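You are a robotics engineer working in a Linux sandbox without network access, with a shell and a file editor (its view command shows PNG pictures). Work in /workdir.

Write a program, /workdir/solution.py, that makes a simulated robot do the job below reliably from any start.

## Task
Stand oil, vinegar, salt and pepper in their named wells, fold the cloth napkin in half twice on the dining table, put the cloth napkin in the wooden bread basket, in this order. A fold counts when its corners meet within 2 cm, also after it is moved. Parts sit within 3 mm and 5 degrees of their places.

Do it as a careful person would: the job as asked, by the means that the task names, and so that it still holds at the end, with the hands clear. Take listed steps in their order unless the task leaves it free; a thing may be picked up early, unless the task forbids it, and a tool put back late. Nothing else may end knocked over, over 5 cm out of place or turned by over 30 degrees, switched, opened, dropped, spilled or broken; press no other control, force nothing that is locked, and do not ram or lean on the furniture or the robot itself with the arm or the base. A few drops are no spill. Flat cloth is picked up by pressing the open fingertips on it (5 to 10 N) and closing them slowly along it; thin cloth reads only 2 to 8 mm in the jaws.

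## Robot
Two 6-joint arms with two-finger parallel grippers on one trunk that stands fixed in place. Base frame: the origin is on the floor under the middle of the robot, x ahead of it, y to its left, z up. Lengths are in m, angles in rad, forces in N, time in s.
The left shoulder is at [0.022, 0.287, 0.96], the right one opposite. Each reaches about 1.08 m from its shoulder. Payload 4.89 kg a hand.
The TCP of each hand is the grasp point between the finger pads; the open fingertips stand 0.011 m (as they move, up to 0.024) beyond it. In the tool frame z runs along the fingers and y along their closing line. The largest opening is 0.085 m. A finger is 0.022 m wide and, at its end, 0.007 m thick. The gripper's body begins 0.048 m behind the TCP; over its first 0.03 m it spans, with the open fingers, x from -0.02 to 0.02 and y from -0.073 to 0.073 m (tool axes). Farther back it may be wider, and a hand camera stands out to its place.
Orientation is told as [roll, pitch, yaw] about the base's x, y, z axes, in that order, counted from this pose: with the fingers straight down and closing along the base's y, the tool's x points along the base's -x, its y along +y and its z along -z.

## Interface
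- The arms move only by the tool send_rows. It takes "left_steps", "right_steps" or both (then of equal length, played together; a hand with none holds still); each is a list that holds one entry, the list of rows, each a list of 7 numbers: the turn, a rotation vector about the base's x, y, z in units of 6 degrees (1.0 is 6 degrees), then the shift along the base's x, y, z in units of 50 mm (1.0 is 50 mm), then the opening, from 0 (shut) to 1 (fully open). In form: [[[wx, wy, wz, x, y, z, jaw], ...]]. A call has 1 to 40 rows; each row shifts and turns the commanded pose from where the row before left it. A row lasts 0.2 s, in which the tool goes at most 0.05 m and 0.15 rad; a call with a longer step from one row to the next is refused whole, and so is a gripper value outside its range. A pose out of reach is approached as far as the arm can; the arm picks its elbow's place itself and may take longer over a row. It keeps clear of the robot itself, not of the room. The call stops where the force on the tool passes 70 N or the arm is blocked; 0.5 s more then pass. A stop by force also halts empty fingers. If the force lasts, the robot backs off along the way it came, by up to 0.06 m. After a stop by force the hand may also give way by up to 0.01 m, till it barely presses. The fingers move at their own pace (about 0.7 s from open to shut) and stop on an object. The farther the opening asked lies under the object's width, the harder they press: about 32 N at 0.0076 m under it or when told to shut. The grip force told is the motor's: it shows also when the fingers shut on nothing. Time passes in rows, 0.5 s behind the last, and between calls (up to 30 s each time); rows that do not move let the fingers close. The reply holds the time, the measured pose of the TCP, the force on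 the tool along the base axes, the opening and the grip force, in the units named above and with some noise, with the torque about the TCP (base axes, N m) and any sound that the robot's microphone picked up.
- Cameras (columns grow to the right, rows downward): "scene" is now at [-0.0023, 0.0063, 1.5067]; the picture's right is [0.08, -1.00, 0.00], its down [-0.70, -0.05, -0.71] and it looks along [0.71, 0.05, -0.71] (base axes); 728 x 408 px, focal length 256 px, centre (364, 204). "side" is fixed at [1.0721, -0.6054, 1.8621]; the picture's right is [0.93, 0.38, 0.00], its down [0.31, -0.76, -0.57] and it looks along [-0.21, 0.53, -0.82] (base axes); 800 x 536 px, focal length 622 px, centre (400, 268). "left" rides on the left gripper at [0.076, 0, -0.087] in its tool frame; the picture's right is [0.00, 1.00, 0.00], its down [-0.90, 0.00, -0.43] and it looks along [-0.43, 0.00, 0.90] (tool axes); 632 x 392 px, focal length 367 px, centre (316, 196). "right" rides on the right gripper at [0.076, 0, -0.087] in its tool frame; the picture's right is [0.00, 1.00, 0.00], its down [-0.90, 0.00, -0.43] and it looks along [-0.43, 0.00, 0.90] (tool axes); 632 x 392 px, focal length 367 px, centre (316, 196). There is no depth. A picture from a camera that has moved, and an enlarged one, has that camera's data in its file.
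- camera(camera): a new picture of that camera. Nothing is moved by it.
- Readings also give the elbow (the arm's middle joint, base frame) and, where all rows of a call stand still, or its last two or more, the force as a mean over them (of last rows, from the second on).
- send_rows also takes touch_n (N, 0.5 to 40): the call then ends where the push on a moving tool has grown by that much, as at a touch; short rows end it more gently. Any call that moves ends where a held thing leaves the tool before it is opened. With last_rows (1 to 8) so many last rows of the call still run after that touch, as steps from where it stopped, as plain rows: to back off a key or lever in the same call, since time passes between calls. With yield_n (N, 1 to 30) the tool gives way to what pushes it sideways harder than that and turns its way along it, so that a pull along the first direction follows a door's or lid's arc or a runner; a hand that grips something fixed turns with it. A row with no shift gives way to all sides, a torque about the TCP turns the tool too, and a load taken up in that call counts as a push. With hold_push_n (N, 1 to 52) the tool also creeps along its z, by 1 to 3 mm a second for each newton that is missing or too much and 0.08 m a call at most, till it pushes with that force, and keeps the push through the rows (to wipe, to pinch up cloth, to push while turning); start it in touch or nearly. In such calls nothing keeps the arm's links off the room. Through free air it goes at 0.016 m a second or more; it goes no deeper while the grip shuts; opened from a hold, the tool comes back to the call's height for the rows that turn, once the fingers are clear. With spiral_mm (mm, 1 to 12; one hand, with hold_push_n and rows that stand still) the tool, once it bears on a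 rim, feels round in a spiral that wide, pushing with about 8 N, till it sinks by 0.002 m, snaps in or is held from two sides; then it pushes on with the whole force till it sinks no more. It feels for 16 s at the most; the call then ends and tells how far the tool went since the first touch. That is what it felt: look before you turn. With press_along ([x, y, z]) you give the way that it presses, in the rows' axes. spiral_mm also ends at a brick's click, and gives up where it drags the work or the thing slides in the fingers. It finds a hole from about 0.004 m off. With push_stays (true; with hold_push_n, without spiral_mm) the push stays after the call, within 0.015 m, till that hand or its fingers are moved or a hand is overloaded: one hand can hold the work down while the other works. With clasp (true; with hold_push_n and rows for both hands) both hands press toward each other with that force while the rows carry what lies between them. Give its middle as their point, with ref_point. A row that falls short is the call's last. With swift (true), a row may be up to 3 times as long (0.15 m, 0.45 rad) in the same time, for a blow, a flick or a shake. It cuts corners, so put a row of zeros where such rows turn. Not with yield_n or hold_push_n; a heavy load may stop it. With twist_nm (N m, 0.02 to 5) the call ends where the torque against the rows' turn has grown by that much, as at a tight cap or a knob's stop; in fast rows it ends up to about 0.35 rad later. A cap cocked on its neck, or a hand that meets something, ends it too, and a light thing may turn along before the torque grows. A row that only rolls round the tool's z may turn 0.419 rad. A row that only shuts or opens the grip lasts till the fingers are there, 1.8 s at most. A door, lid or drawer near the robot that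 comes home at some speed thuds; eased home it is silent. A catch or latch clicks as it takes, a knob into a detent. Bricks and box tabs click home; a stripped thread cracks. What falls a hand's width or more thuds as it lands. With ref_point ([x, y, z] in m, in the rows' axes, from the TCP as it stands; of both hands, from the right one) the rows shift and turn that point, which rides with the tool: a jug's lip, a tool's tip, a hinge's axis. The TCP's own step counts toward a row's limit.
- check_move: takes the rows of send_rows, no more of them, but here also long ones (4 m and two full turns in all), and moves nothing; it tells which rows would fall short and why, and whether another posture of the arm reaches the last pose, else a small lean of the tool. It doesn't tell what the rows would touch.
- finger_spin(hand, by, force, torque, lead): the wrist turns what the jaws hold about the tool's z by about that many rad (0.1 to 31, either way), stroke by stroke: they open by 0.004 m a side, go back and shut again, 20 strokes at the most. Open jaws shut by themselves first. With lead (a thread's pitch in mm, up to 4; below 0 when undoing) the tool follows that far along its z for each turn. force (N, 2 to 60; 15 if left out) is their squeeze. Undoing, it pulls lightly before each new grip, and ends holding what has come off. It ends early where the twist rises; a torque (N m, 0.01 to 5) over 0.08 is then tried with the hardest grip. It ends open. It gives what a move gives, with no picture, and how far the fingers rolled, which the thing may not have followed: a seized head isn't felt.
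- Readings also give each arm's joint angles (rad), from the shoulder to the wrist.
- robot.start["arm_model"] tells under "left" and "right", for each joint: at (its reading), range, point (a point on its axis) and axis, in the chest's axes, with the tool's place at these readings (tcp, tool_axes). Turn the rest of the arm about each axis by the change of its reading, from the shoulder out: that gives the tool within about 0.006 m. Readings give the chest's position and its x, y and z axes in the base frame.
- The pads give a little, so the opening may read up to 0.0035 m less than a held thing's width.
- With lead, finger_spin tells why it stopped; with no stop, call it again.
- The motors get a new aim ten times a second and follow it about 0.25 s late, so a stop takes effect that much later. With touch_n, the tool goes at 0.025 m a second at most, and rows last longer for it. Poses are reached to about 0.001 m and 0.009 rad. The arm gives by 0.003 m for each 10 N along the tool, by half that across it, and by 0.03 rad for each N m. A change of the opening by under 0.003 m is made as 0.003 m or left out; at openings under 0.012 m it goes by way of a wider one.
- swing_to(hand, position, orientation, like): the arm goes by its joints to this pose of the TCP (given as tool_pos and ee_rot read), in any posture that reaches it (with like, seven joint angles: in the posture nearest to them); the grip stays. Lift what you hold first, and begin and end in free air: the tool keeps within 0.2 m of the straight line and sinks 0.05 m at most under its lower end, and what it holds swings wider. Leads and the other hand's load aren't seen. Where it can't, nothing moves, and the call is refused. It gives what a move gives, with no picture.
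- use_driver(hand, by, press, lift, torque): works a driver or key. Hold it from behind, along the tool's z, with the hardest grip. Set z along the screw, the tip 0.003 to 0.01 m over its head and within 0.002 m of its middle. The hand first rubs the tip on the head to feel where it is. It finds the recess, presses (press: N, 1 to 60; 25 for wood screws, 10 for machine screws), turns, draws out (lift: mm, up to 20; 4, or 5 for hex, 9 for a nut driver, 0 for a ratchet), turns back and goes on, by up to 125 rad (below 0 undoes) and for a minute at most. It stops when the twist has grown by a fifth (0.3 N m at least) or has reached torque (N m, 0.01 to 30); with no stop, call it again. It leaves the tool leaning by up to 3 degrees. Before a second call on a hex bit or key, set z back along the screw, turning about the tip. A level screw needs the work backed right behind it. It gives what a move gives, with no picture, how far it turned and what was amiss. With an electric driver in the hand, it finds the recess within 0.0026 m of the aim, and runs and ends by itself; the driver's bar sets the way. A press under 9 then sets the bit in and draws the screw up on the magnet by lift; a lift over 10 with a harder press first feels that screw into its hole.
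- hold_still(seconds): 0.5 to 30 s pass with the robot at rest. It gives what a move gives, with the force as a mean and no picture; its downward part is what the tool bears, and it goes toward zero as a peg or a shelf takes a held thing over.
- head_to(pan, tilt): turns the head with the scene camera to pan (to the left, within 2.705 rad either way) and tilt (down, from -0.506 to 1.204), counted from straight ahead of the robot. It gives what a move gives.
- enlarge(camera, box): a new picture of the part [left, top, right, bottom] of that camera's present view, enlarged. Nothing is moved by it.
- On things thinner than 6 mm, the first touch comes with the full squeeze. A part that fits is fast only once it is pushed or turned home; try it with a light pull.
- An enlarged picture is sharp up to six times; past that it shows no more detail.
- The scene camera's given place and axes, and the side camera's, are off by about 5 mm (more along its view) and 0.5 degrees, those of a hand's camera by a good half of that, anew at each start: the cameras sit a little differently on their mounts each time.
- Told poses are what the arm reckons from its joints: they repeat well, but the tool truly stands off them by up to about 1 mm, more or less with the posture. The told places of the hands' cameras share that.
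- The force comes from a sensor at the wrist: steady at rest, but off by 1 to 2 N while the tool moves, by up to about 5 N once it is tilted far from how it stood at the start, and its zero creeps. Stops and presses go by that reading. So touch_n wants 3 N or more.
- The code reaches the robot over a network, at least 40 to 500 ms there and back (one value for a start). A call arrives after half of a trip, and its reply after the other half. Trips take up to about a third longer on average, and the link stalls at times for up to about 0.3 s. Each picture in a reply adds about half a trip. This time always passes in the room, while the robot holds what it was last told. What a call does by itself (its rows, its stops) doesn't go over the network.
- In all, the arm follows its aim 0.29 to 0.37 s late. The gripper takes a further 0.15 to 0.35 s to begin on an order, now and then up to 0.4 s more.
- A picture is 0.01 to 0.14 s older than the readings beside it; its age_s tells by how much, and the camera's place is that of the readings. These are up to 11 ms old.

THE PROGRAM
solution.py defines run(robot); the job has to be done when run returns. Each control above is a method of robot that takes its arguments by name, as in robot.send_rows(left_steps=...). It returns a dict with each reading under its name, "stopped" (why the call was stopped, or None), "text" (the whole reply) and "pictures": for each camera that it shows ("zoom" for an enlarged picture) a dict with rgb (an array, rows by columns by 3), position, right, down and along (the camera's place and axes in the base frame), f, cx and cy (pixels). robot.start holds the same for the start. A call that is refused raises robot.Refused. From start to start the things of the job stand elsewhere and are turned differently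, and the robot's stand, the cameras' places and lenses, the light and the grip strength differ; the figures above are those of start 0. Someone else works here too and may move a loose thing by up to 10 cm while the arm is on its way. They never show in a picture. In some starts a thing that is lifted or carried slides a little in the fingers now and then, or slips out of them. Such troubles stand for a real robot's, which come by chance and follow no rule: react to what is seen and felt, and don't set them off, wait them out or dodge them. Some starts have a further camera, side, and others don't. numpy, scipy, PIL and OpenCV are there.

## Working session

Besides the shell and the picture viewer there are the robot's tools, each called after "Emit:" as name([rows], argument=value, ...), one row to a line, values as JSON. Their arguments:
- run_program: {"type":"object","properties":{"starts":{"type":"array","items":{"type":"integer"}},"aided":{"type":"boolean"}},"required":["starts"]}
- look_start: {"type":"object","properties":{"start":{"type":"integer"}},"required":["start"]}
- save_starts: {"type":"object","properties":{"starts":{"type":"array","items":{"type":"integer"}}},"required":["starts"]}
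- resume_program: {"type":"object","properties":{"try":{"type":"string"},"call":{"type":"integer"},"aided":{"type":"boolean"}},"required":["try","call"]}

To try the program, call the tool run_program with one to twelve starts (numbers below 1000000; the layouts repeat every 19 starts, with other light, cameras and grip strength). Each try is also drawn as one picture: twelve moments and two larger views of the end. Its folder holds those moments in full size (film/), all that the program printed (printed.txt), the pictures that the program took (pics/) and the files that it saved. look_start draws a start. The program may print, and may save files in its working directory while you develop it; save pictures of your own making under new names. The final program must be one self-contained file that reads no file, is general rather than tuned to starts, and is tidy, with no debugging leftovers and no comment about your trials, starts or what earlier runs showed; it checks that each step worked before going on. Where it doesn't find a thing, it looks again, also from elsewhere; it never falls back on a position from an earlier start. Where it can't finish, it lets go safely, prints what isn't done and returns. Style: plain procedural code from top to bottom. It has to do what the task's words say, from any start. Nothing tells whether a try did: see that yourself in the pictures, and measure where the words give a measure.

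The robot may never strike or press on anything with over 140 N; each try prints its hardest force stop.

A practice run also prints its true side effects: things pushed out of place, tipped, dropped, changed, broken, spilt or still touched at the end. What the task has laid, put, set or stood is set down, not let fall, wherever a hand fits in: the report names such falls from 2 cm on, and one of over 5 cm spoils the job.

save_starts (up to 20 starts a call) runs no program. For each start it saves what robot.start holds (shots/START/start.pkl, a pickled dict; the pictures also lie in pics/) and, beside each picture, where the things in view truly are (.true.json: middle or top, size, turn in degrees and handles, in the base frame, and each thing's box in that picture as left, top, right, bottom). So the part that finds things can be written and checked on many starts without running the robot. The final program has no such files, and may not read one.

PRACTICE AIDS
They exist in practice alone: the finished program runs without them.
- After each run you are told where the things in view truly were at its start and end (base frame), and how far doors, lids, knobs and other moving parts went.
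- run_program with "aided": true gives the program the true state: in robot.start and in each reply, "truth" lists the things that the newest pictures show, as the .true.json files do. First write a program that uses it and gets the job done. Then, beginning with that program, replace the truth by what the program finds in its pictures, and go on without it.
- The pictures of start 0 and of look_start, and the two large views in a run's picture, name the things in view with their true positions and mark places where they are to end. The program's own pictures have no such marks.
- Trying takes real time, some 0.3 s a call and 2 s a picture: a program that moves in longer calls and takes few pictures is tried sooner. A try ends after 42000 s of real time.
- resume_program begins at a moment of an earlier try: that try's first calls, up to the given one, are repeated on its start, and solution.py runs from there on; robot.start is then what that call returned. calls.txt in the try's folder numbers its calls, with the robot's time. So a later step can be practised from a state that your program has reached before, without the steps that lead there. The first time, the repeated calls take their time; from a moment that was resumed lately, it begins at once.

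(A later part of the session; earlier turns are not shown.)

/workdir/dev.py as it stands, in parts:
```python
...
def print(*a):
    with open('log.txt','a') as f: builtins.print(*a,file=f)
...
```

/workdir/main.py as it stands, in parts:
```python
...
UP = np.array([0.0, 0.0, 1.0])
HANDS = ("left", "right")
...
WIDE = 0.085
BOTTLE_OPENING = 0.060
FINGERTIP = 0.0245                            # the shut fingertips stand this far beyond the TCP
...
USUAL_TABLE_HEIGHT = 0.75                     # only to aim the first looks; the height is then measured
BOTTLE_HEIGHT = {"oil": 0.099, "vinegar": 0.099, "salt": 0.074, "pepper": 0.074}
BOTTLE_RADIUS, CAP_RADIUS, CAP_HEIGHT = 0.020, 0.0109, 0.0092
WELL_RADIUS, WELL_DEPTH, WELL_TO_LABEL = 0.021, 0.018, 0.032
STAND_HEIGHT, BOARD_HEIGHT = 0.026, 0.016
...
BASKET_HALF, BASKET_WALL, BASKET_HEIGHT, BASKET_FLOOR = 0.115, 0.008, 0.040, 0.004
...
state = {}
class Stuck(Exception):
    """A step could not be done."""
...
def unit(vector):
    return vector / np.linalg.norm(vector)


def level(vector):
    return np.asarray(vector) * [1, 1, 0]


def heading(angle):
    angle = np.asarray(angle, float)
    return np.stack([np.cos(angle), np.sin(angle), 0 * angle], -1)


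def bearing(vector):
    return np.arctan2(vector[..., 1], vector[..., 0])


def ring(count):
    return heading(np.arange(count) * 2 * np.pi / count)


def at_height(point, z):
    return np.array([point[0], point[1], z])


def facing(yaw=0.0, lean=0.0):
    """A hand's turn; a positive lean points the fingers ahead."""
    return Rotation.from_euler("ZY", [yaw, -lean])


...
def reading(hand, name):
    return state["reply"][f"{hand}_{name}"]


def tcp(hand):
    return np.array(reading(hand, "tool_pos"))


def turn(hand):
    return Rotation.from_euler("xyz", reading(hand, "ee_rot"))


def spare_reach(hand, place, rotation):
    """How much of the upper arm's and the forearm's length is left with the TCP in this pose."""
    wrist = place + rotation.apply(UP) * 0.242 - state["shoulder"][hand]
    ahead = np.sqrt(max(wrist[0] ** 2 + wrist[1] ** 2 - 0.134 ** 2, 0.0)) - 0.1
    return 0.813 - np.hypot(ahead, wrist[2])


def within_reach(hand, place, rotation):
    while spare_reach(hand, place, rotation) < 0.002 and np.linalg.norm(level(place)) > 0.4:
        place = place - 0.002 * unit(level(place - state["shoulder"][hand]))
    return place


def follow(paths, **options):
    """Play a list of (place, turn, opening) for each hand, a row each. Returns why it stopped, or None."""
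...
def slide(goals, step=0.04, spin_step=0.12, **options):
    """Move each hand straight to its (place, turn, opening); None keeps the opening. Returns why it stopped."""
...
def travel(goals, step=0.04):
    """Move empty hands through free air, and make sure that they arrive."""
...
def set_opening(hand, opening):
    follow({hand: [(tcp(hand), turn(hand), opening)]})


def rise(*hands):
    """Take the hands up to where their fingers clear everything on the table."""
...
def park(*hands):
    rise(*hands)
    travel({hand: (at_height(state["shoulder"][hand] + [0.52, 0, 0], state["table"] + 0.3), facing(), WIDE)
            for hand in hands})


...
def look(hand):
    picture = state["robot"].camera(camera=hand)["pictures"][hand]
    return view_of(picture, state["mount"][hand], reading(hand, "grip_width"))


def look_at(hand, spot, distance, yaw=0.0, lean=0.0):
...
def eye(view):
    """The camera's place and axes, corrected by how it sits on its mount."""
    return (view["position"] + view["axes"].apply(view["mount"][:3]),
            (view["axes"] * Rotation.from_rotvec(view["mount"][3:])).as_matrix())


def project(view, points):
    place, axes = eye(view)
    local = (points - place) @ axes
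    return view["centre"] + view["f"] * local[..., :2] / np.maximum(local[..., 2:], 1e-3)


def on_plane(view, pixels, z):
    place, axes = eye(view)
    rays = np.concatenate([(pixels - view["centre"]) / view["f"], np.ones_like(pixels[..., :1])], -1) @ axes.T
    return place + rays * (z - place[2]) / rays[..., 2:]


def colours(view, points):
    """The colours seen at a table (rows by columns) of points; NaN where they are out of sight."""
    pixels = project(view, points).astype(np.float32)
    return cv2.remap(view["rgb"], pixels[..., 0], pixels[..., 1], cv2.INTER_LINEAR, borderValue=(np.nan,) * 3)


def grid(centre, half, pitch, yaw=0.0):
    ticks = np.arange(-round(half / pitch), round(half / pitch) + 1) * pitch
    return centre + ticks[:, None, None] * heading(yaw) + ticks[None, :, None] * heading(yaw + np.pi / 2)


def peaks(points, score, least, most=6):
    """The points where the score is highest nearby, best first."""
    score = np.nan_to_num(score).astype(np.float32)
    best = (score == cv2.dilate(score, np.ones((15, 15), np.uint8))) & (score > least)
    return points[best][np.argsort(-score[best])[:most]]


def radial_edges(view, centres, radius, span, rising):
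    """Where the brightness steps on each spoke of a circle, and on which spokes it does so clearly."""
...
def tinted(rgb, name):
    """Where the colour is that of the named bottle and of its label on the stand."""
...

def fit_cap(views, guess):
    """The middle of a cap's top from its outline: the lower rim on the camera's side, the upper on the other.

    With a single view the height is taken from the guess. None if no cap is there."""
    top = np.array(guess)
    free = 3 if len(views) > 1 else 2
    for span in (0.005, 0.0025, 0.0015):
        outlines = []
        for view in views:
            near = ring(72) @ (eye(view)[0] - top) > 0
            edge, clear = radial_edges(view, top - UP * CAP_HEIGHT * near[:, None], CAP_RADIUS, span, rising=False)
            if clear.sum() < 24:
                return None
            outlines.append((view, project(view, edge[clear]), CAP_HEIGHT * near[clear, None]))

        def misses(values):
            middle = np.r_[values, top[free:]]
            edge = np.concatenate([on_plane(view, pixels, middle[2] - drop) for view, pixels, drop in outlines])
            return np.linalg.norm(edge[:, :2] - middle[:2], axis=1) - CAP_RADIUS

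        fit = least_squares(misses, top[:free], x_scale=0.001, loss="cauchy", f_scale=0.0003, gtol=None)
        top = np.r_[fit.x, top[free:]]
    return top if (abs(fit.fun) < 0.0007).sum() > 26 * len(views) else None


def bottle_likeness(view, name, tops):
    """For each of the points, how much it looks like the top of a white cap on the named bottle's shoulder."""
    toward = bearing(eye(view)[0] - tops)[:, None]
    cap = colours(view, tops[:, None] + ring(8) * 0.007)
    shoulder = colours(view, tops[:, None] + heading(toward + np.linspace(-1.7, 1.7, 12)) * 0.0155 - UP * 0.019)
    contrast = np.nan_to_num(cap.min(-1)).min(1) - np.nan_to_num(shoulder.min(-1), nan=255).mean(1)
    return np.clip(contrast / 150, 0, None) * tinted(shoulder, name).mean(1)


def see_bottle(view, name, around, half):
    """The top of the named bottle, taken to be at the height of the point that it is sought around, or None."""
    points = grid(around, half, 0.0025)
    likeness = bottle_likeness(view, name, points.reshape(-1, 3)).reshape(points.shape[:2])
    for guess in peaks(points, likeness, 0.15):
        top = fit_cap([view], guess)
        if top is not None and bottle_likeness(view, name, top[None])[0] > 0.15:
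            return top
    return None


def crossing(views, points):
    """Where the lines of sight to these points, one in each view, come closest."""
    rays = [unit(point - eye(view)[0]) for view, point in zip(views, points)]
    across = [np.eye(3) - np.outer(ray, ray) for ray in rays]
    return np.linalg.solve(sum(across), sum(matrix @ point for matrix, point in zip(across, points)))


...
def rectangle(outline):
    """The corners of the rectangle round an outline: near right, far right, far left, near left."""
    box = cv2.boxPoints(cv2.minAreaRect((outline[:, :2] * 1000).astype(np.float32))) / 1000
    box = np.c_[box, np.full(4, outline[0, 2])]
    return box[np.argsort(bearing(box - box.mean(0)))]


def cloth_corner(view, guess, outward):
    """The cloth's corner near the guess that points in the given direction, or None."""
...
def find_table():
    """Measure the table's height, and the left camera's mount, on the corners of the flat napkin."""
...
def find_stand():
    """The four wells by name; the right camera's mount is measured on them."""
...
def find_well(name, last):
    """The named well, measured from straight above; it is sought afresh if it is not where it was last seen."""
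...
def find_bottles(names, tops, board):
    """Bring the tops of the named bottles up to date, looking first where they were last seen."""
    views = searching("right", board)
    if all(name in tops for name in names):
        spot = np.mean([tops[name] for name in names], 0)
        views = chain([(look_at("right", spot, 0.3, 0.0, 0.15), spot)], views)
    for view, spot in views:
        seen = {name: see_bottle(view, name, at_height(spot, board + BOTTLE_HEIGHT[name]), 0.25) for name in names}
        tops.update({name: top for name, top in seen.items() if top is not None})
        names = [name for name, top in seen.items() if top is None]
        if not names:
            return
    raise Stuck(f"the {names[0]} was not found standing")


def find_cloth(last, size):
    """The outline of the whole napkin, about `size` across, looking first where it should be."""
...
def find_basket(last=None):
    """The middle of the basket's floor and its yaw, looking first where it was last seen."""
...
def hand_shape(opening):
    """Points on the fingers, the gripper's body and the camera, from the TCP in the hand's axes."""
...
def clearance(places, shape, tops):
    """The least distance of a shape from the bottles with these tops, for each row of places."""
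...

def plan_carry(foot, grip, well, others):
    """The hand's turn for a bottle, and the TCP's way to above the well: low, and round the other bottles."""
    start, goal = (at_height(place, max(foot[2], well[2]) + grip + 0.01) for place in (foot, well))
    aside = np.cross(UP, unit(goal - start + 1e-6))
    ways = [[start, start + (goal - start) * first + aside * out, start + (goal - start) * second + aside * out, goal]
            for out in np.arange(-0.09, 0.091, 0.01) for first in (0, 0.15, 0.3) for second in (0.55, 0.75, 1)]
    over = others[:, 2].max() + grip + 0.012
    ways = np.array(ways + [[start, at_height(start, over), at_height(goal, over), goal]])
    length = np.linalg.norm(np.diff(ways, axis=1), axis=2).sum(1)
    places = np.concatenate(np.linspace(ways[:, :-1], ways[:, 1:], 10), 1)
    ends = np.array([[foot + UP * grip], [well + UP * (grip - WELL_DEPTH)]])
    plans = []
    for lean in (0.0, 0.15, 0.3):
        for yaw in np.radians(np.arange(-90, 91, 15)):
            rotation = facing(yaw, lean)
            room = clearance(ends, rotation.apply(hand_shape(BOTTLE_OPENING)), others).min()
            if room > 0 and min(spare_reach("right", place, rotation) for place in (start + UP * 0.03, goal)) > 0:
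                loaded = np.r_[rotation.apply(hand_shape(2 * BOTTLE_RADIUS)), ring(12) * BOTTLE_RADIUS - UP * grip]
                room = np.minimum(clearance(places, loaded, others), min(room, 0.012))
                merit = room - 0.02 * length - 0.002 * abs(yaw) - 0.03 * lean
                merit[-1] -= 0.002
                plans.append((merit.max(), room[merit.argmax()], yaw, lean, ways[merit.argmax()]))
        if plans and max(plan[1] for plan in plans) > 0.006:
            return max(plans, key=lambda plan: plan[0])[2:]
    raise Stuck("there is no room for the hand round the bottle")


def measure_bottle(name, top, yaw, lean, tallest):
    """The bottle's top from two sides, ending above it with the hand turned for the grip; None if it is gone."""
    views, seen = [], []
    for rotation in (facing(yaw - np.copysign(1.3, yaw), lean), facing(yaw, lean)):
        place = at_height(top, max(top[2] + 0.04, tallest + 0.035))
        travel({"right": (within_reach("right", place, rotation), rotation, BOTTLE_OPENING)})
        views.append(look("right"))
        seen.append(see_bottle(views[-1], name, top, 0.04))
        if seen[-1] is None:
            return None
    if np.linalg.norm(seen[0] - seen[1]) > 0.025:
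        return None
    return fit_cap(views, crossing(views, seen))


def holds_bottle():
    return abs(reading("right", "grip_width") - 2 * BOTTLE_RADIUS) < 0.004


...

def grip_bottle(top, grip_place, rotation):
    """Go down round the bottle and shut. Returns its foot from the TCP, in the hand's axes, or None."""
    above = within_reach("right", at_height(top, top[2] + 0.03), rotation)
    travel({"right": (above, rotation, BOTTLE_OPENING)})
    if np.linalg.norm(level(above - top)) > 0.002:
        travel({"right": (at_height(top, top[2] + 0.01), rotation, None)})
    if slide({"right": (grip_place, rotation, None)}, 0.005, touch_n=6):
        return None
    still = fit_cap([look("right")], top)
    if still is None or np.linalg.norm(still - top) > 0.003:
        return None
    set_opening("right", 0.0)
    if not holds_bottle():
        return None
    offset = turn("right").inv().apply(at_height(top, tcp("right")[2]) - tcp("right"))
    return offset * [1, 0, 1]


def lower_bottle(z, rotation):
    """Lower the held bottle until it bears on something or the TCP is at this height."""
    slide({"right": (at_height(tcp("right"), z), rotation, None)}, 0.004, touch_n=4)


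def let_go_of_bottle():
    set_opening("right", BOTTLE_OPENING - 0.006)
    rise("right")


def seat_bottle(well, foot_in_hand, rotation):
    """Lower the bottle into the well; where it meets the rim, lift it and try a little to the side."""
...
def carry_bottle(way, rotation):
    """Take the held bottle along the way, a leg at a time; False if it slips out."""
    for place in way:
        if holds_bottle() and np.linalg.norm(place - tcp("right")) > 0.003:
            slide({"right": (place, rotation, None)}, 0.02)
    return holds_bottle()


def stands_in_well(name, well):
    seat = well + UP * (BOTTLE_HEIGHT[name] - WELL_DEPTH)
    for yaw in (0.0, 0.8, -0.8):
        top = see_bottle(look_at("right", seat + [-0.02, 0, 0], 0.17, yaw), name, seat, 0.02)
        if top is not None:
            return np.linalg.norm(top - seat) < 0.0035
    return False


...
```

```bash
cd /workdir && python - <<'E'
s=open('main.py').read()
def sub(a,b):
    global s
    assert s.count(a)==1,(s.count(a),a)
    s=s.replace(a,b)
def between(a,b,new):
    global s
    i=s.index(a); j=s.index(b,i) if b else len(s)
    s=s[:i]+new+s[j:]
between('def fit_cap','def bottle_likeness','''def fit_cap(views, top):
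    """The middle of a cap's top, from its outline (the lower rim on the camera's side, the upper beyond), or None."""
    for span in (0.005, 0.0025, 0.0015):
        outlines = []
        for view in views:
            near = ring(72) @ (eye(view)[0] - top) > 0
            edge, clear = radial_edges(view, top - UP * CAP_HEIGHT * near[:, None], CAP_RADIUS, span, rising=False)
            if clear.sum() < 24:
                return None
            outlines.append((view, project(view, edge[clear]), CAP_HEIGHT * near[clear, None]))

        def misses(middle):
            edge = np.concatenate([on_plane(view, pixels, middle[2] - drop) for view, pixels, drop in outlines])
            return np.linalg.norm(edge[:, :2] - middle[:2], axis=1) - CAP_RADIUS

        fit = least_squares(misses, top, bounds=(top - 0.04, top + 0.04), x_scale=0.001, loss="cauchy",
                            f_scale=0.0003, gtol=None)
        top = fit.x
    return top if (abs(fit.fun) < 0.0007).sum() > 30 * len(views) else None


def shoulder_colours(view, tops, spread):
    """For each of the bottle tops, the colours along the side of its shoulder that faces the camera."""
    toward = bearing(eye(view)[0] - tops)[:, None]
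    return colours(view, tops[:, None] + heading(toward + np.linspace(-spread, spread, 12)) * 0.0155 - UP * 0.019)


''')
sub('''    toward = bearing(eye(view)[0] - tops)[:, None]
    cap = colours(view, tops[:, None] + ring(8) * 0.007)
    shoulder = colours(view, tops[:, None] + heading(toward + np.linspace(-1.7, 1.7, 12)) * 0.0155 - UP * 0.019)
''','''    cap, shoulder = colours(view, tops[:, None] + ring(8) * 0.007), shoulder_colours(view, tops, 1.7)
''')
between('def see_bottle','def crossing','''def see_bottle(view, name, around, half):
    """The top of the named bottle, or None. It keeps the height of `around` unless its size says otherwise."""
    points = grid(around, half, 0.0025)
    likeness = bottle_likeness(view, name, points.reshape(-1, 3)).reshape(points.shape[:2])
    for guess in peaks(points, likeness, 0.15):
        top = fit_cap([view], guess)
        if top is not None and abs(top[2] - around[2]) < 0.035 and bottle_likeness(view, name, top[None])[0] > 0.15:
            return on_plane(view, project(view, top), around[2]) if abs(top[2] - around[2]) < 0.012 else top
    return None


''')
between('def plan_carry','def measure_bottle','''def plan_carry(foot, grip, well, others, turns):
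    """The best of the (yaw, lean) turns for the hand, and its way to above the well: low, round the other bottles."""
    start, goal = (at_height(place, max(foot[2], well[2]) + grip + 0.01) for place in (foot, well))
    aside = np.cross(UP, unit(goal - start + 1e-6))
    ways = [[start, start + (goal - start) * first + aside * out, start + (goal - start) * second + aside * out, goal]
            for out in np.arange(-0.09, 0.091, 0.01) for first in (0, 0.15, 0.3) for second in (0.55, 0.75, 1)]
    over = others[:, 2].max() + grip + 0.015
    ways = np.array(ways + [[start, at_height(start, over), at_height(goal, over), goal]])
    effort = 0.02 * np.linalg.norm(np.diff(ways, axis=1), axis=2).sum(1) + 0.04 * np.ptp(ways[..., 2], axis=1)
    places = np.concatenate(np.linspace(ways[:, :-1], ways[:, 1:], 10), 1)
    ends = np.array([[foot + UP * grip], [well + UP * (grip - WELL_DEPTH)]])
    plans = []
    for yaw, lean in turns:
        rotation = facing(yaw, lean)
        room = clearance(ends, rotation.apply(hand_shape(BOTTLE_OPENING)), others).min()
        if room > 0 and min(spare_reach("right", place, rotation) for place in (start + UP * 0.02, goal)) > 0:
            loaded = np.r_[rotation.apply(hand_shape(2 * BOTTLE_RADIUS)), ring(12) * BOTTLE_RADIUS - UP * grip]
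            merit = np.minimum(clearance(places, loaded, others), 0.012) + min(room, 0.012) - effort
            plans.append((merit.max() - 0.002 * abs(yaw) - 0.06 * lean, yaw, lean, ways[merit.argmax()]))
    return max(plans, key=lambda plan: plan[0])[1:] if plans else None


''')
between('def grip_bottle','def lower_bottle','''def grip_bottle(name, top, grip, rotation):
    """Go down round the bottle and shut on it. Returns its foot from the TCP, in the hand's axes, or None."""
    foot = top - UP * BOTTLE_HEIGHT[name]
    travel({"right": (within_reach("right", top + UP * 0.03, rotation), rotation, BOTTLE_OPENING)})
    if slide({"right": (foot + UP * grip, rotation, None)}, 0.005, touch_n=6):
        return None
    if tinted(shoulder_colours(look("right"), top[None], 0.9), name).mean() < 0.4:
        return None
    set_opening("right", 0.0)
    return turn("right").inv().apply(foot - tcp("right")) * [1, 0, 1] if holds_bottle() else None


''')
between('def stands_in_well',None,'''def stands_at(view, name, seat):
    top = see_bottle(view, name, seat, 0.02)
    return top is not None and np.linalg.norm(top - seat) < 0.005


def not_in_their_wells(seats):
    """Those of the named bottles whose tops are not seen where they are when seated."""
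    for yaw in (0.0, 0.8, -0.8):
        if seats:
            view = look_at("right", np.mean(list(seats.values()), 0), 0.15 + 0.02 * len(seats), yaw)
            seats = {name: seat for name, seat in seats.items() if not stands_at(view, name, seat)}
    return list(seats)


def stand_bottle(name, well, tops):
    """One try at putting the named bottle in its well; True once it is seen standing there."""
    height = BOTTLE_HEIGHT[name]
    grip = min(height - 0.026, 0.066)
    others = np.array([top for other, top in tops.items() if other != name])
    turns = [(yaw, lean) for lean in (0.0, 0.15, 0.3) for yaw in np.radians(np.arange(-90, 91, 15))]
    plan = plan_carry(tops[name] - UP * height, grip, well, others, turns)
    top = plan and measure_bottle(name, tops[name], *plan[:2], others[:, 2].max())
    if top is None:
        return False
    tops[name] = top
    plan = plan_carry(top - UP * height, grip, well, others, [plan[:2]])
    if plan is None:
        return False
    rotation, way = facing(*plan[:2]), plan[2]
    foot_in_hand = grip_bottle(name, top, grip, rotation)
    seated = (foot_in_hand is not None and carry_bottle(way[:-1], rotation)
              and seat_bottle(well, foot_in_hand, rotation))
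    if not seated and carry_bottle(way[::-1], rotation):
        lower_bottle(top[2] - height + grip - 0.004, rotation)
    let_go_of_bottle()
    if seated:
        tops[name] = well + UP * (height - WELL_DEPTH)
    return seated and not not_in_their_wells({name: tops[name]})


def stand_bottles():
    """Put each bottle in its well. Returns where their tops then are."""
    wells, tops = find_stand(), {}
    board = wells["oil"][2] - STAND_HEIGHT
    for name in BOTTLE_HEIGHT:
        for _ in range(5):
            well = find_well(name, wells[name])
            shifted = np.linalg.norm(well - wells[name]) > 0.004
            wells[name] = well
            find_bottles([other for other in BOTTLE_HEIGHT if shifted or other not in state["done"]], tops, board)
            if stand_bottle(name, well, tops):
                state["done"].append(name)
                break
        else:
            raise Stuck(f"the {name} did not go into its well")
    park("right")
    return tops


# ---------------------------------------------------------------- handling cloth

def holds_cloth(*hands):
    return all(0.0008 < reading(hand, "grip_width") < 0.012 for hand in hands)


def pinch(spots, opening, regrip=0.0):
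    """Press each hand's open fingertips on its (spot, turn) and shut them along the cloth; True if all hold it.

    To regrip, the fingers open a little and take the ridge they have raised higher up, so that no layer is loose."""
    for height, step in ((0.05, 0.04), (0.0035, 0.02)):
        slide({hand: (at_height(spot, state["table"] + FINGERTIP + height), rotation, opening)
               for hand, (spot, rotation) in spots.items()}, step)
    follow({hand: [(tcp(hand), turn(hand), opening * part) for part in (1, 1, 1, 1, 1, 0.75, 0.5, 0.25, 0)]
            for hand in spots}, hold_push_n=7)
    if regrip:
        rows = [(0, 0.014)] + [(regrip, 0.014)] * 3 + [(regrip, 0)] * 2
        follow({hand: [(tcp(hand) + UP * up, turn(hand), width) for up, width in rows] for hand in spots})
    return holds_cloth(*spots)


def hoist(spots, height, step):
    """Lift the pinched cloth until the fingertips are this far over the table; True if it is still held."""
    slide({hand: (at_height(tcp(hand), state["table"] + FINGERTIP + height), rotation, 0.0)
           for hand, (_, rotation) in spots.items()}, step)
    return holds_cloth(*spots)


def lay_down(ends, direction, profile, sweep):
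    """Lay hanging cloth down along the direction, up to each hand's (end, turn), and let go of it.

    The profile's rows are the fingertips' distance before the end, their height over it and the hand's tilt.
    Opening, the fingers sweep on past the end, which flattens the crease."""
    profile = np.array(profile)[::-1]

    def pose(hand, before):
        end, rotation = ends[hand]
        height, tilt = (np.interp(before, profile[:, 0], profile[:, column]) for column in (1, 2))
        rotation = Rotation.from_rotvec(np.cross(UP, direction) * tilt) * rotation
        return end - direction * before + UP * height + rotation.apply(UP) * FINGERTIP, rotation, 0.0

    befores = [profile[-1, 0], *np.arange(0, profile[-1, 0], 0.012)[::-1]]
    if not slide({hand: pose(hand, befores[0]) for hand in ends}, 0.02, 0.08):
        follow({hand: [pose(hand, before) for before in befores] for hand in ends})
    slope = np.sin(profile[0, 2])
    rows = [(0.003 * k, 0.004 * k * slope, 0.0085 * k) for k in (1, 2, 3)]
    rows += [(0.009 + sweep * k / 3, 0.012 * slope + 0.002 * k, 0.0255) for k in (1, 2, 3)]
    follow({hand: [(tcp(hand) + direction * on + UP * up, turn(hand), width) for on, up, width in rows]
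            for hand in ends})
    rise(*ends)


def drop_pinch(*hands):
    """Give up a pinch: lower whatever is held onto the table, open and go up."""
    slide({hand: (at_height(tcp(hand), state["table"] + FINGERTIP + 0.015), turn(hand), None) for hand in hands}, 0.02)
    follow({hand: [(tcp(hand), turn(hand), 0.03)] for hand in hands})
    rise(*hands)


def extent(outline, ahead):
    """The middle of an outline and its size along `ahead` and across, from the middle parts of its four sides."""
    axes = np.array([ahead, np.cross(UP, ahead)])
    local = outline @ axes.T
    local -= (centre := (local.min(0) + local.max(0)) / 2)
    sides = np.array([[np.median(local[(abs(local[:, 1 - axis]) < 0.04) & (sign * local[:, axis] > 0), axis])
                       for sign in (-1, 1)] for axis in (0, 1)])
    return at_height((centre + sides.mean(1)) @ axes, outline[0, 2]), sides[:, 1] - sides[:, 0]


# ---------------------------------------------------------------- folding the napkin

def basket_axes(yaw):
    return heading([yaw, yaw + np.pi / 2])


def touching_point(corners, basket):
    """Where the basket stands on the napkin's edge or right against it, or None."""
    middle, yaw = basket
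    square = ring(180) / abs(ring(180)).max(1, keepdims=True) * BASKET_HALF
    rim = middle + square[:, :2] @ basket_axes(yaw)
    napkin = corners[:, :2].astype(np.float32)
    depth = np.array([cv2.pointPolygonTest(napkin, (float(x), float(y)), True) for x, y, _ in rim])
    return rim[depth.argmax()] if depth.max() > -0.005 else None


def push_basket_off(corners, basket, touch, most):
    """Hold the napkin down with the right hand, and push the basket off its edge from inside with the left."""
    middle, yaw = basket
    away = unit(corners[2] + corners[3] - corners[0] - corners[1])
    touch = touch + unit(middle - touch) * 0.012
    line = np.concatenate([start + np.arange(0, 0.3, 0.002)[:, None] * away for start in (middle, touch)])
    inside = abs((line - middle) @ basket_axes(yaw).T).max(1) < BASKET_HALF - BASKET_WALL - 0.022
    finger, hold = line[inside][-1], touch - away * 0.26
    holding, pushing = facing(bearing(-away)), facing(yaw)
    for height, step in ((0.14, 0.04), (0.03, 0.025)):
        travel({"right": (within_reach("right", at_height(hold, state["table"] + height), holding), holding, 0.025),
                "left": (at_height(finger, state["table"] + height + 0.008), pushing, 0.0)}, step)
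    follow({"right": [(tcp("right"), turn("right"), 0.025)] * 6}, hold_push_n=25, push_stays=True)
    start, unloaded = tcp("left"), np.array(reading("left", "force"))
    for stroke in np.arange(0.008, most + 0.013, 0.008):
        slide({"left": (start + away * stroke, pushing, None)}, 0.004)
        pull = np.linalg.norm(level(reading("left", "force") - unloaded))
        if pull > 25 or (stroke > 0.028 and pull < 2):
            break
    slide({"left": (tcp("left") - away * 0.008, pushing, None)})
    rise(*HANDS)
    park("right")


def clear_napkin(middle):
    """Find the flat napkin and make sure that the basket is off it. Returns its corners and the basket."""
    basket = find_basket()
    home = basket[0]
    for tries_left in (2, 1, 0):
        outline, view = find_cloth(middle, 0.3)
        box = rectangle(outline)
        seen = [cloth_corner(view, corner, corner - box.mean(0)) for corner in box]
        corners = np.array([rough if corner is None else corner for rough, corner in zip(box, seen)])
        touch, leeway = touching_point(corners, basket), 0.045 - np.linalg.norm(basket[0] - home)
        if touch is None or leeway < 0.015 or not tries_left:
            return corners, basket
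        push_basket_off(corners, basket, touch, leeway)
        basket = find_basket(basket[0])


def side_grips(corners):
    """For each hand, the spot on the first fold's line near its side of the napkin, and its turn there."""
    ahead = unit(corners[1] + corners[2] - corners[0] - corners[3])
    inset = np.cross(UP, ahead) * 0.03
    return ahead, {"right": (corners[:2].mean(0) + inset, facing(bearing(-inset))),
                   "left": (corners[2:].mean(0) - inset, facing(bearing(inset)))}


def corners_from_above(corners):
    """Bring both hands over the napkin's sides and measure the corners from there; None if one is not in place."""
    ahead, spots = side_grips(corners)
    travel({hand: (within_reach(hand, spot + UP * 0.21 - ahead * 0.02, rotation), rotation, FIRST["opening"])
            for hand, (spot, rotation) in spots.items()})
    views = [look("right")] * 2 + [look("left")] * 2
    seen = [cloth_corner(view, corner, corner - corners.mean(0)) for view, corner in zip(views, corners)]
    return None if any(corner is None for corner in seen) else np.array(seen)


FIRST = {"opening": 0.038, "tilt": 0.55, "sweep": 0.025}
SECOND = {"opening": 0.065, "tilt": 0.5, "sweep": 0.035, "shift": 0.0, "skew": 0.0, "regrip": 0.008}
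CARRY = {"opening": 0.044, "tilt": 0.25, "sweep": 0.012}


def first_fold(corners):
    """Pinch the napkin's middle line at both sides, lift until the halves hang together, and lay them down.

    Returns the middle of the folded strip and the napkin's width."""
    for _ in range(3):
        measured = corners_from_above(corners)
        if measured is not None:
            ahead, spots = side_grips(measured)
            width = np.linalg.norm(measured[1] + measured[2] - measured[0] - measured[3]) / 2
            hang = (width - FIRST["opening"]) / 2
            if pinch(spots, FIRST["opening"]):
                state["table"] = np.mean([tcp(hand)[2] for hand in HANDS]) - FINGERTIP
                if hoist(spots, hang + 0.02, 0.02):
                    ends = {hand: (at_height(spot - ahead * 0.12, state["table"]), rotation)
                            for hand, (spot, rotation) in spots.items()}
                    lay_down(ends, -ahead, [(0.18, hang + 0.022, 0.3), (0, 0.01, FIRST["tilt"])], FIRST["sweep"])
                    park("right")
                    return measured.mean(0) - ahead * 0.055, width
            drop_pinch(*HANDS)
        park("right")
        corners = rectangle(find_cloth(corners.mean(0), 0.3)[0])
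    raise Stuck("the napkin could not be picked up for the first fold")


def measure_strip(middle, width):
    """The middle of the once-folded napkin, on the line that brings its open corners together, and its yaw."""
    outline, view = find_cloth(at_height(middle, state["table"] + 0.002), width / 2)
    box = rectangle(outline)
    ahead, left = basket_axes(bearing(box[1] + box[2] - box[0] - box[3]))
    ends = [cloth_corner(view, box[1], ahead - left), cloth_corner(view, box[2], ahead + left)]
    ends = box[1:3] if any(end is None for end in ends) else np.array(ends)
    left = unit(ends[1] - ends[0])
    middle, size = extent(outline, np.cross(left, UP))
    if abs(size - [width / 2, width]).max() > 0.025:
        raise Stuck("the first fold did not come out even")
    return middle + left * ((ends.mean(0) - middle) @ left), bearing(left) - np.pi / 2


def second_fold(middle, width):
    """Pinch the strip's middle with the left hand, lift until the halves hang together, and lay them down.

    Returns the middle of the folded square and the direction of its closed side."""
    hang = (width + 0.01 - SECOND["opening"]) / 2 + SECOND["regrip"]
    for _ in range(3):
        middle, yaw = measure_strip(middle, width)
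        if "first fold" not in state["done"]:
            state["done"].append("first fold")
        left, rotation = heading(yaw + np.pi / 2), facing(yaw + SECOND["skew"])
        spots = {"left": (middle + left * SECOND["shift"], rotation)}
        if pinch(spots, SECOND["opening"], SECOND["regrip"]) and hoist(spots, hang + 0.035, 0.02):
            profile = [(0.18, hang + 0.03, 0.15), (0.125, hang - 0.015, 0.25), (0, 0.012, SECOND["tilt"])]
            lay_down({"left": (at_height(middle + left * 0.04, state["table"]), rotation)}, left, profile, SECOND["sweep"])
            return middle - left * 0.01, left
        drop_pinch("left")
    raise Stuck("the napkin could not be picked up for the second fold")


# ---------------------------------------------------------------- putting the napkin in the basket

def measure_square(middle, spine, width):
    """The twice-folded napkin's outline, its middle, and how far it is from there to its closed side."""
    outline, _ = find_cloth(middle + UP * 0.002, width / 2)
    middle, size = extent(outline, spine)
    if abs(size - width / 2).max() > 0.025:
        raise Stuck("the napkin does not lie folded to a quarter")
    return outline, middle - UP * 0.002, size[0] / 2


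def stow_napkin(middle, spine, width, basket):
    """Pinch the folded napkin by its closed side, so that the layers hang together, and lay it in the basket."""
    middle = at_height(middle, state["table"])
    for _ in range(3):
        floor, yaw = basket = find_basket(basket[0])
        _, middle, half = measure_square(middle, spine, width)
        if "second fold" not in state["done"]:
            state["done"].append("second fold")
        spots = {"left": (middle + spine * (half - CARRY["opening"] / 2 + 0.004), facing(bearing(spine) - np.pi / 2))}
        if not (pinch(spots, CARRY["opening"]) and hoist(spots, 0.175, 0.025)):
            drop_pinch("left")
            continue
        spine = heading(yaw + np.pi / 2)
        profile = [(0.205, 0.17, 0), (0.195, 0.13, 0), (0.07, 0.058, 0), (0.035, 0.03, CARRY["tilt"] / 2), (0, 0.012, CARRY["tilt"])]
        lay_down({"left": (at_height(floor + spine * 0.04, state["table"] + BASKET_FLOOR), facing(yaw))}, spine, profile, CARRY["sweep"])
        outline, middle, _ = measure_square(floor, spine, width)
        floor, yaw = basket = find_basket(floor)
        if abs((outline - floor) @ basket_axes(yaw).T).max() < BASKET_HALF:
            state["done"].append("napkin in the basket")
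            return
    raise Stuck("the napkin did not end up inside the basket")


# ---------------------------------------------------------------- the job

def let_go_safely():
    """Set down whatever the hands hold, and take them out of the way."""
    for hand in HANDS:
        if state["opening"][hand] == 0 and reading(hand, "grip_width") > 0.0008:
            slide({hand: (at_height(tcp(hand), state["table"] + 0.04), turn(hand), None)}, 0.005, touch_n=4)
            set_opening(hand, reading(hand, "grip_width") + 0.015)
    park(*HANDS)


def run(robot):
    start = robot.start
    state.update(robot=robot, reply=start, table=USUAL_TABLE_HEIGHT, done=[], opening=dict.fromkeys(HANDS, WIDE),
                 mount={hand: np.zeros(6) for hand in HANDS},
                 shoulder={hand: np.add(start["chest position"], start["arm_model"][hand]["point"][0]) for hand in HANDS})
    try:
        park(*HANDS)
        corners = find_table()
        park("left")
        seats = stand_bottles()
        corners, basket = clear_napkin(corners.mean(0))
        middle, width = first_fold(corners)
        middle, spine = second_fold(middle, width)
        stow_napkin(middle, spine, width, basket)
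        park("left")
        for name in not_in_their_wells(seats):
            state["done"].remove(name)
    except (Stuck, robot.Refused) as trouble:
        print(f"Stopped: {trouble}.")
    try:
        let_go_safely()
    except (Stuck, robot.Refused) as trouble:
        print(f"The hands could not be cleared: {trouble}.")
    steps = [*BOTTLE_HEIGHT, "first fold", "second fold", "napkin in the basket"]
    missing = [step for step in steps if step not in state["done"]]
    print("Not done: " + ", ".join(missing) if missing else "All done.")
''')
sub('''        seen = {name: see_bottle(view, name, at_height(spot, board + BOTTLE_HEIGHT[name]), 0.25) for name in names}
''','''        heights = {name: tops[name][2] if name in tops else board + BOTTLE_HEIGHT[name] for name in names}
        seen = {name: see_bottle(view, name, at_height(spot, z), 0.22) for name, z in heights.items()}
''')
open('main.py','w').write(s)
E
cat > t_plan.py <<'E'
from main import *
import time
np.set_printoptions(precision=3,suppress=True,linewidth=200)
state.update(table=.75,shoulder={'right':np.array([.06,-.42,.96]),'left':np.array([.06,.42,.96])})
W=dict(zip(BOTTLE_HEIGHT,np.array([[.7625,-.204,.792],[.7625,-.276,.792],[.6925,-.204,.792],[.6925,-.276,.792]])))
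for mv in (None,('salt',(.854,-.193)),('oil',(.94,-.24)),('salt',(.945,-.17))):
  tops=dict(zip(BOTTLE_HEIGHT,np.array([(.925,-.285,.865),(.85,-.195,.865),(.925,-.195,.840),(.85,-.285,.840)])))
  for n,h in BOTTLE_HEIGHT.items():
    if mv and mv[0]==n: tops[n][:2]=mv[1]
    grip=min(h-.026,.066); o=np.array([t for k,t in tops.items() if k!=n]); t=time.time()
    turns = [(yaw, lean) for lean in (0.0, 0.15, 0.3) for yaw in np.radians(np.arange(-90, 91, 15))]
    p=plan_carry(tops[n]-UP*h,grip,W[n],o,turns)
    R=facing(*p[:2]); pl=np.concatenate(np.linspace(p[2][:-1],p[2][1:],40),0)
    if not mv or mv[0]==n: print(n,round(np.degrees(p[0])),p[1],p[2][:,:].tolist().__repr__()[:0],p[2][1],p[2][2],'way %.4f'%clearance(pl,np.r_[R.apply(hand_shape(.04)),ring(24)*.02-UP*grip],o),'ends',clearance(np.array([[tops[n]-UP*(h-grip)],[W[n]+UP*(grip-.018)]]),R.apply(hand_shape(.06)),o),'%.1fs'%(time.time()-t))
    tops[n]=W[n]+UP*(h-.018)
E
python t_plan.py 2>&1 | head -30
```

```text
oil 0 0.0  [ 0.86  -0.353  0.868] [ 0.795 -0.321  0.868] way 0.0146 ends [0.031 0.059] 1.3s
vinegar -45 0.0  [ 0.85  -0.195  0.868] [ 0.802 -0.24   0.868] way 0.0129 ends [0.025 0.02 ] 1.2s
salt 0 0.0  [ 0.852 -0.118  0.85 ] [ 0.748 -0.122  0.85 ] way 0.0134 ends [0.051 0.039] 1.0s
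pepper 30 0.0  [ 0.799 -0.342  0.85 ] [ 0.728 -0.338  0.85 ] way 0.0123 ends [0.017 0.013] 0.5s
salt -30 0.0  [ 0.801 -0.136  0.85 ] [ 0.729 -0.141  0.85 ] way 0.0131 ends [0.019 0.029] 0.6s
oil -60 0.0  [ 0.936 -0.26   0.868] [ 0.803 -0.233  0.868] way 0.0021 ends [0.022 0.015] 0.6s
salt 0 0.15  [ 0.859 -0.101  0.85 ] [ 0.745 -0.116  0.85 ] way 0.0136 ends [0.06  0.043] 0.6s
```

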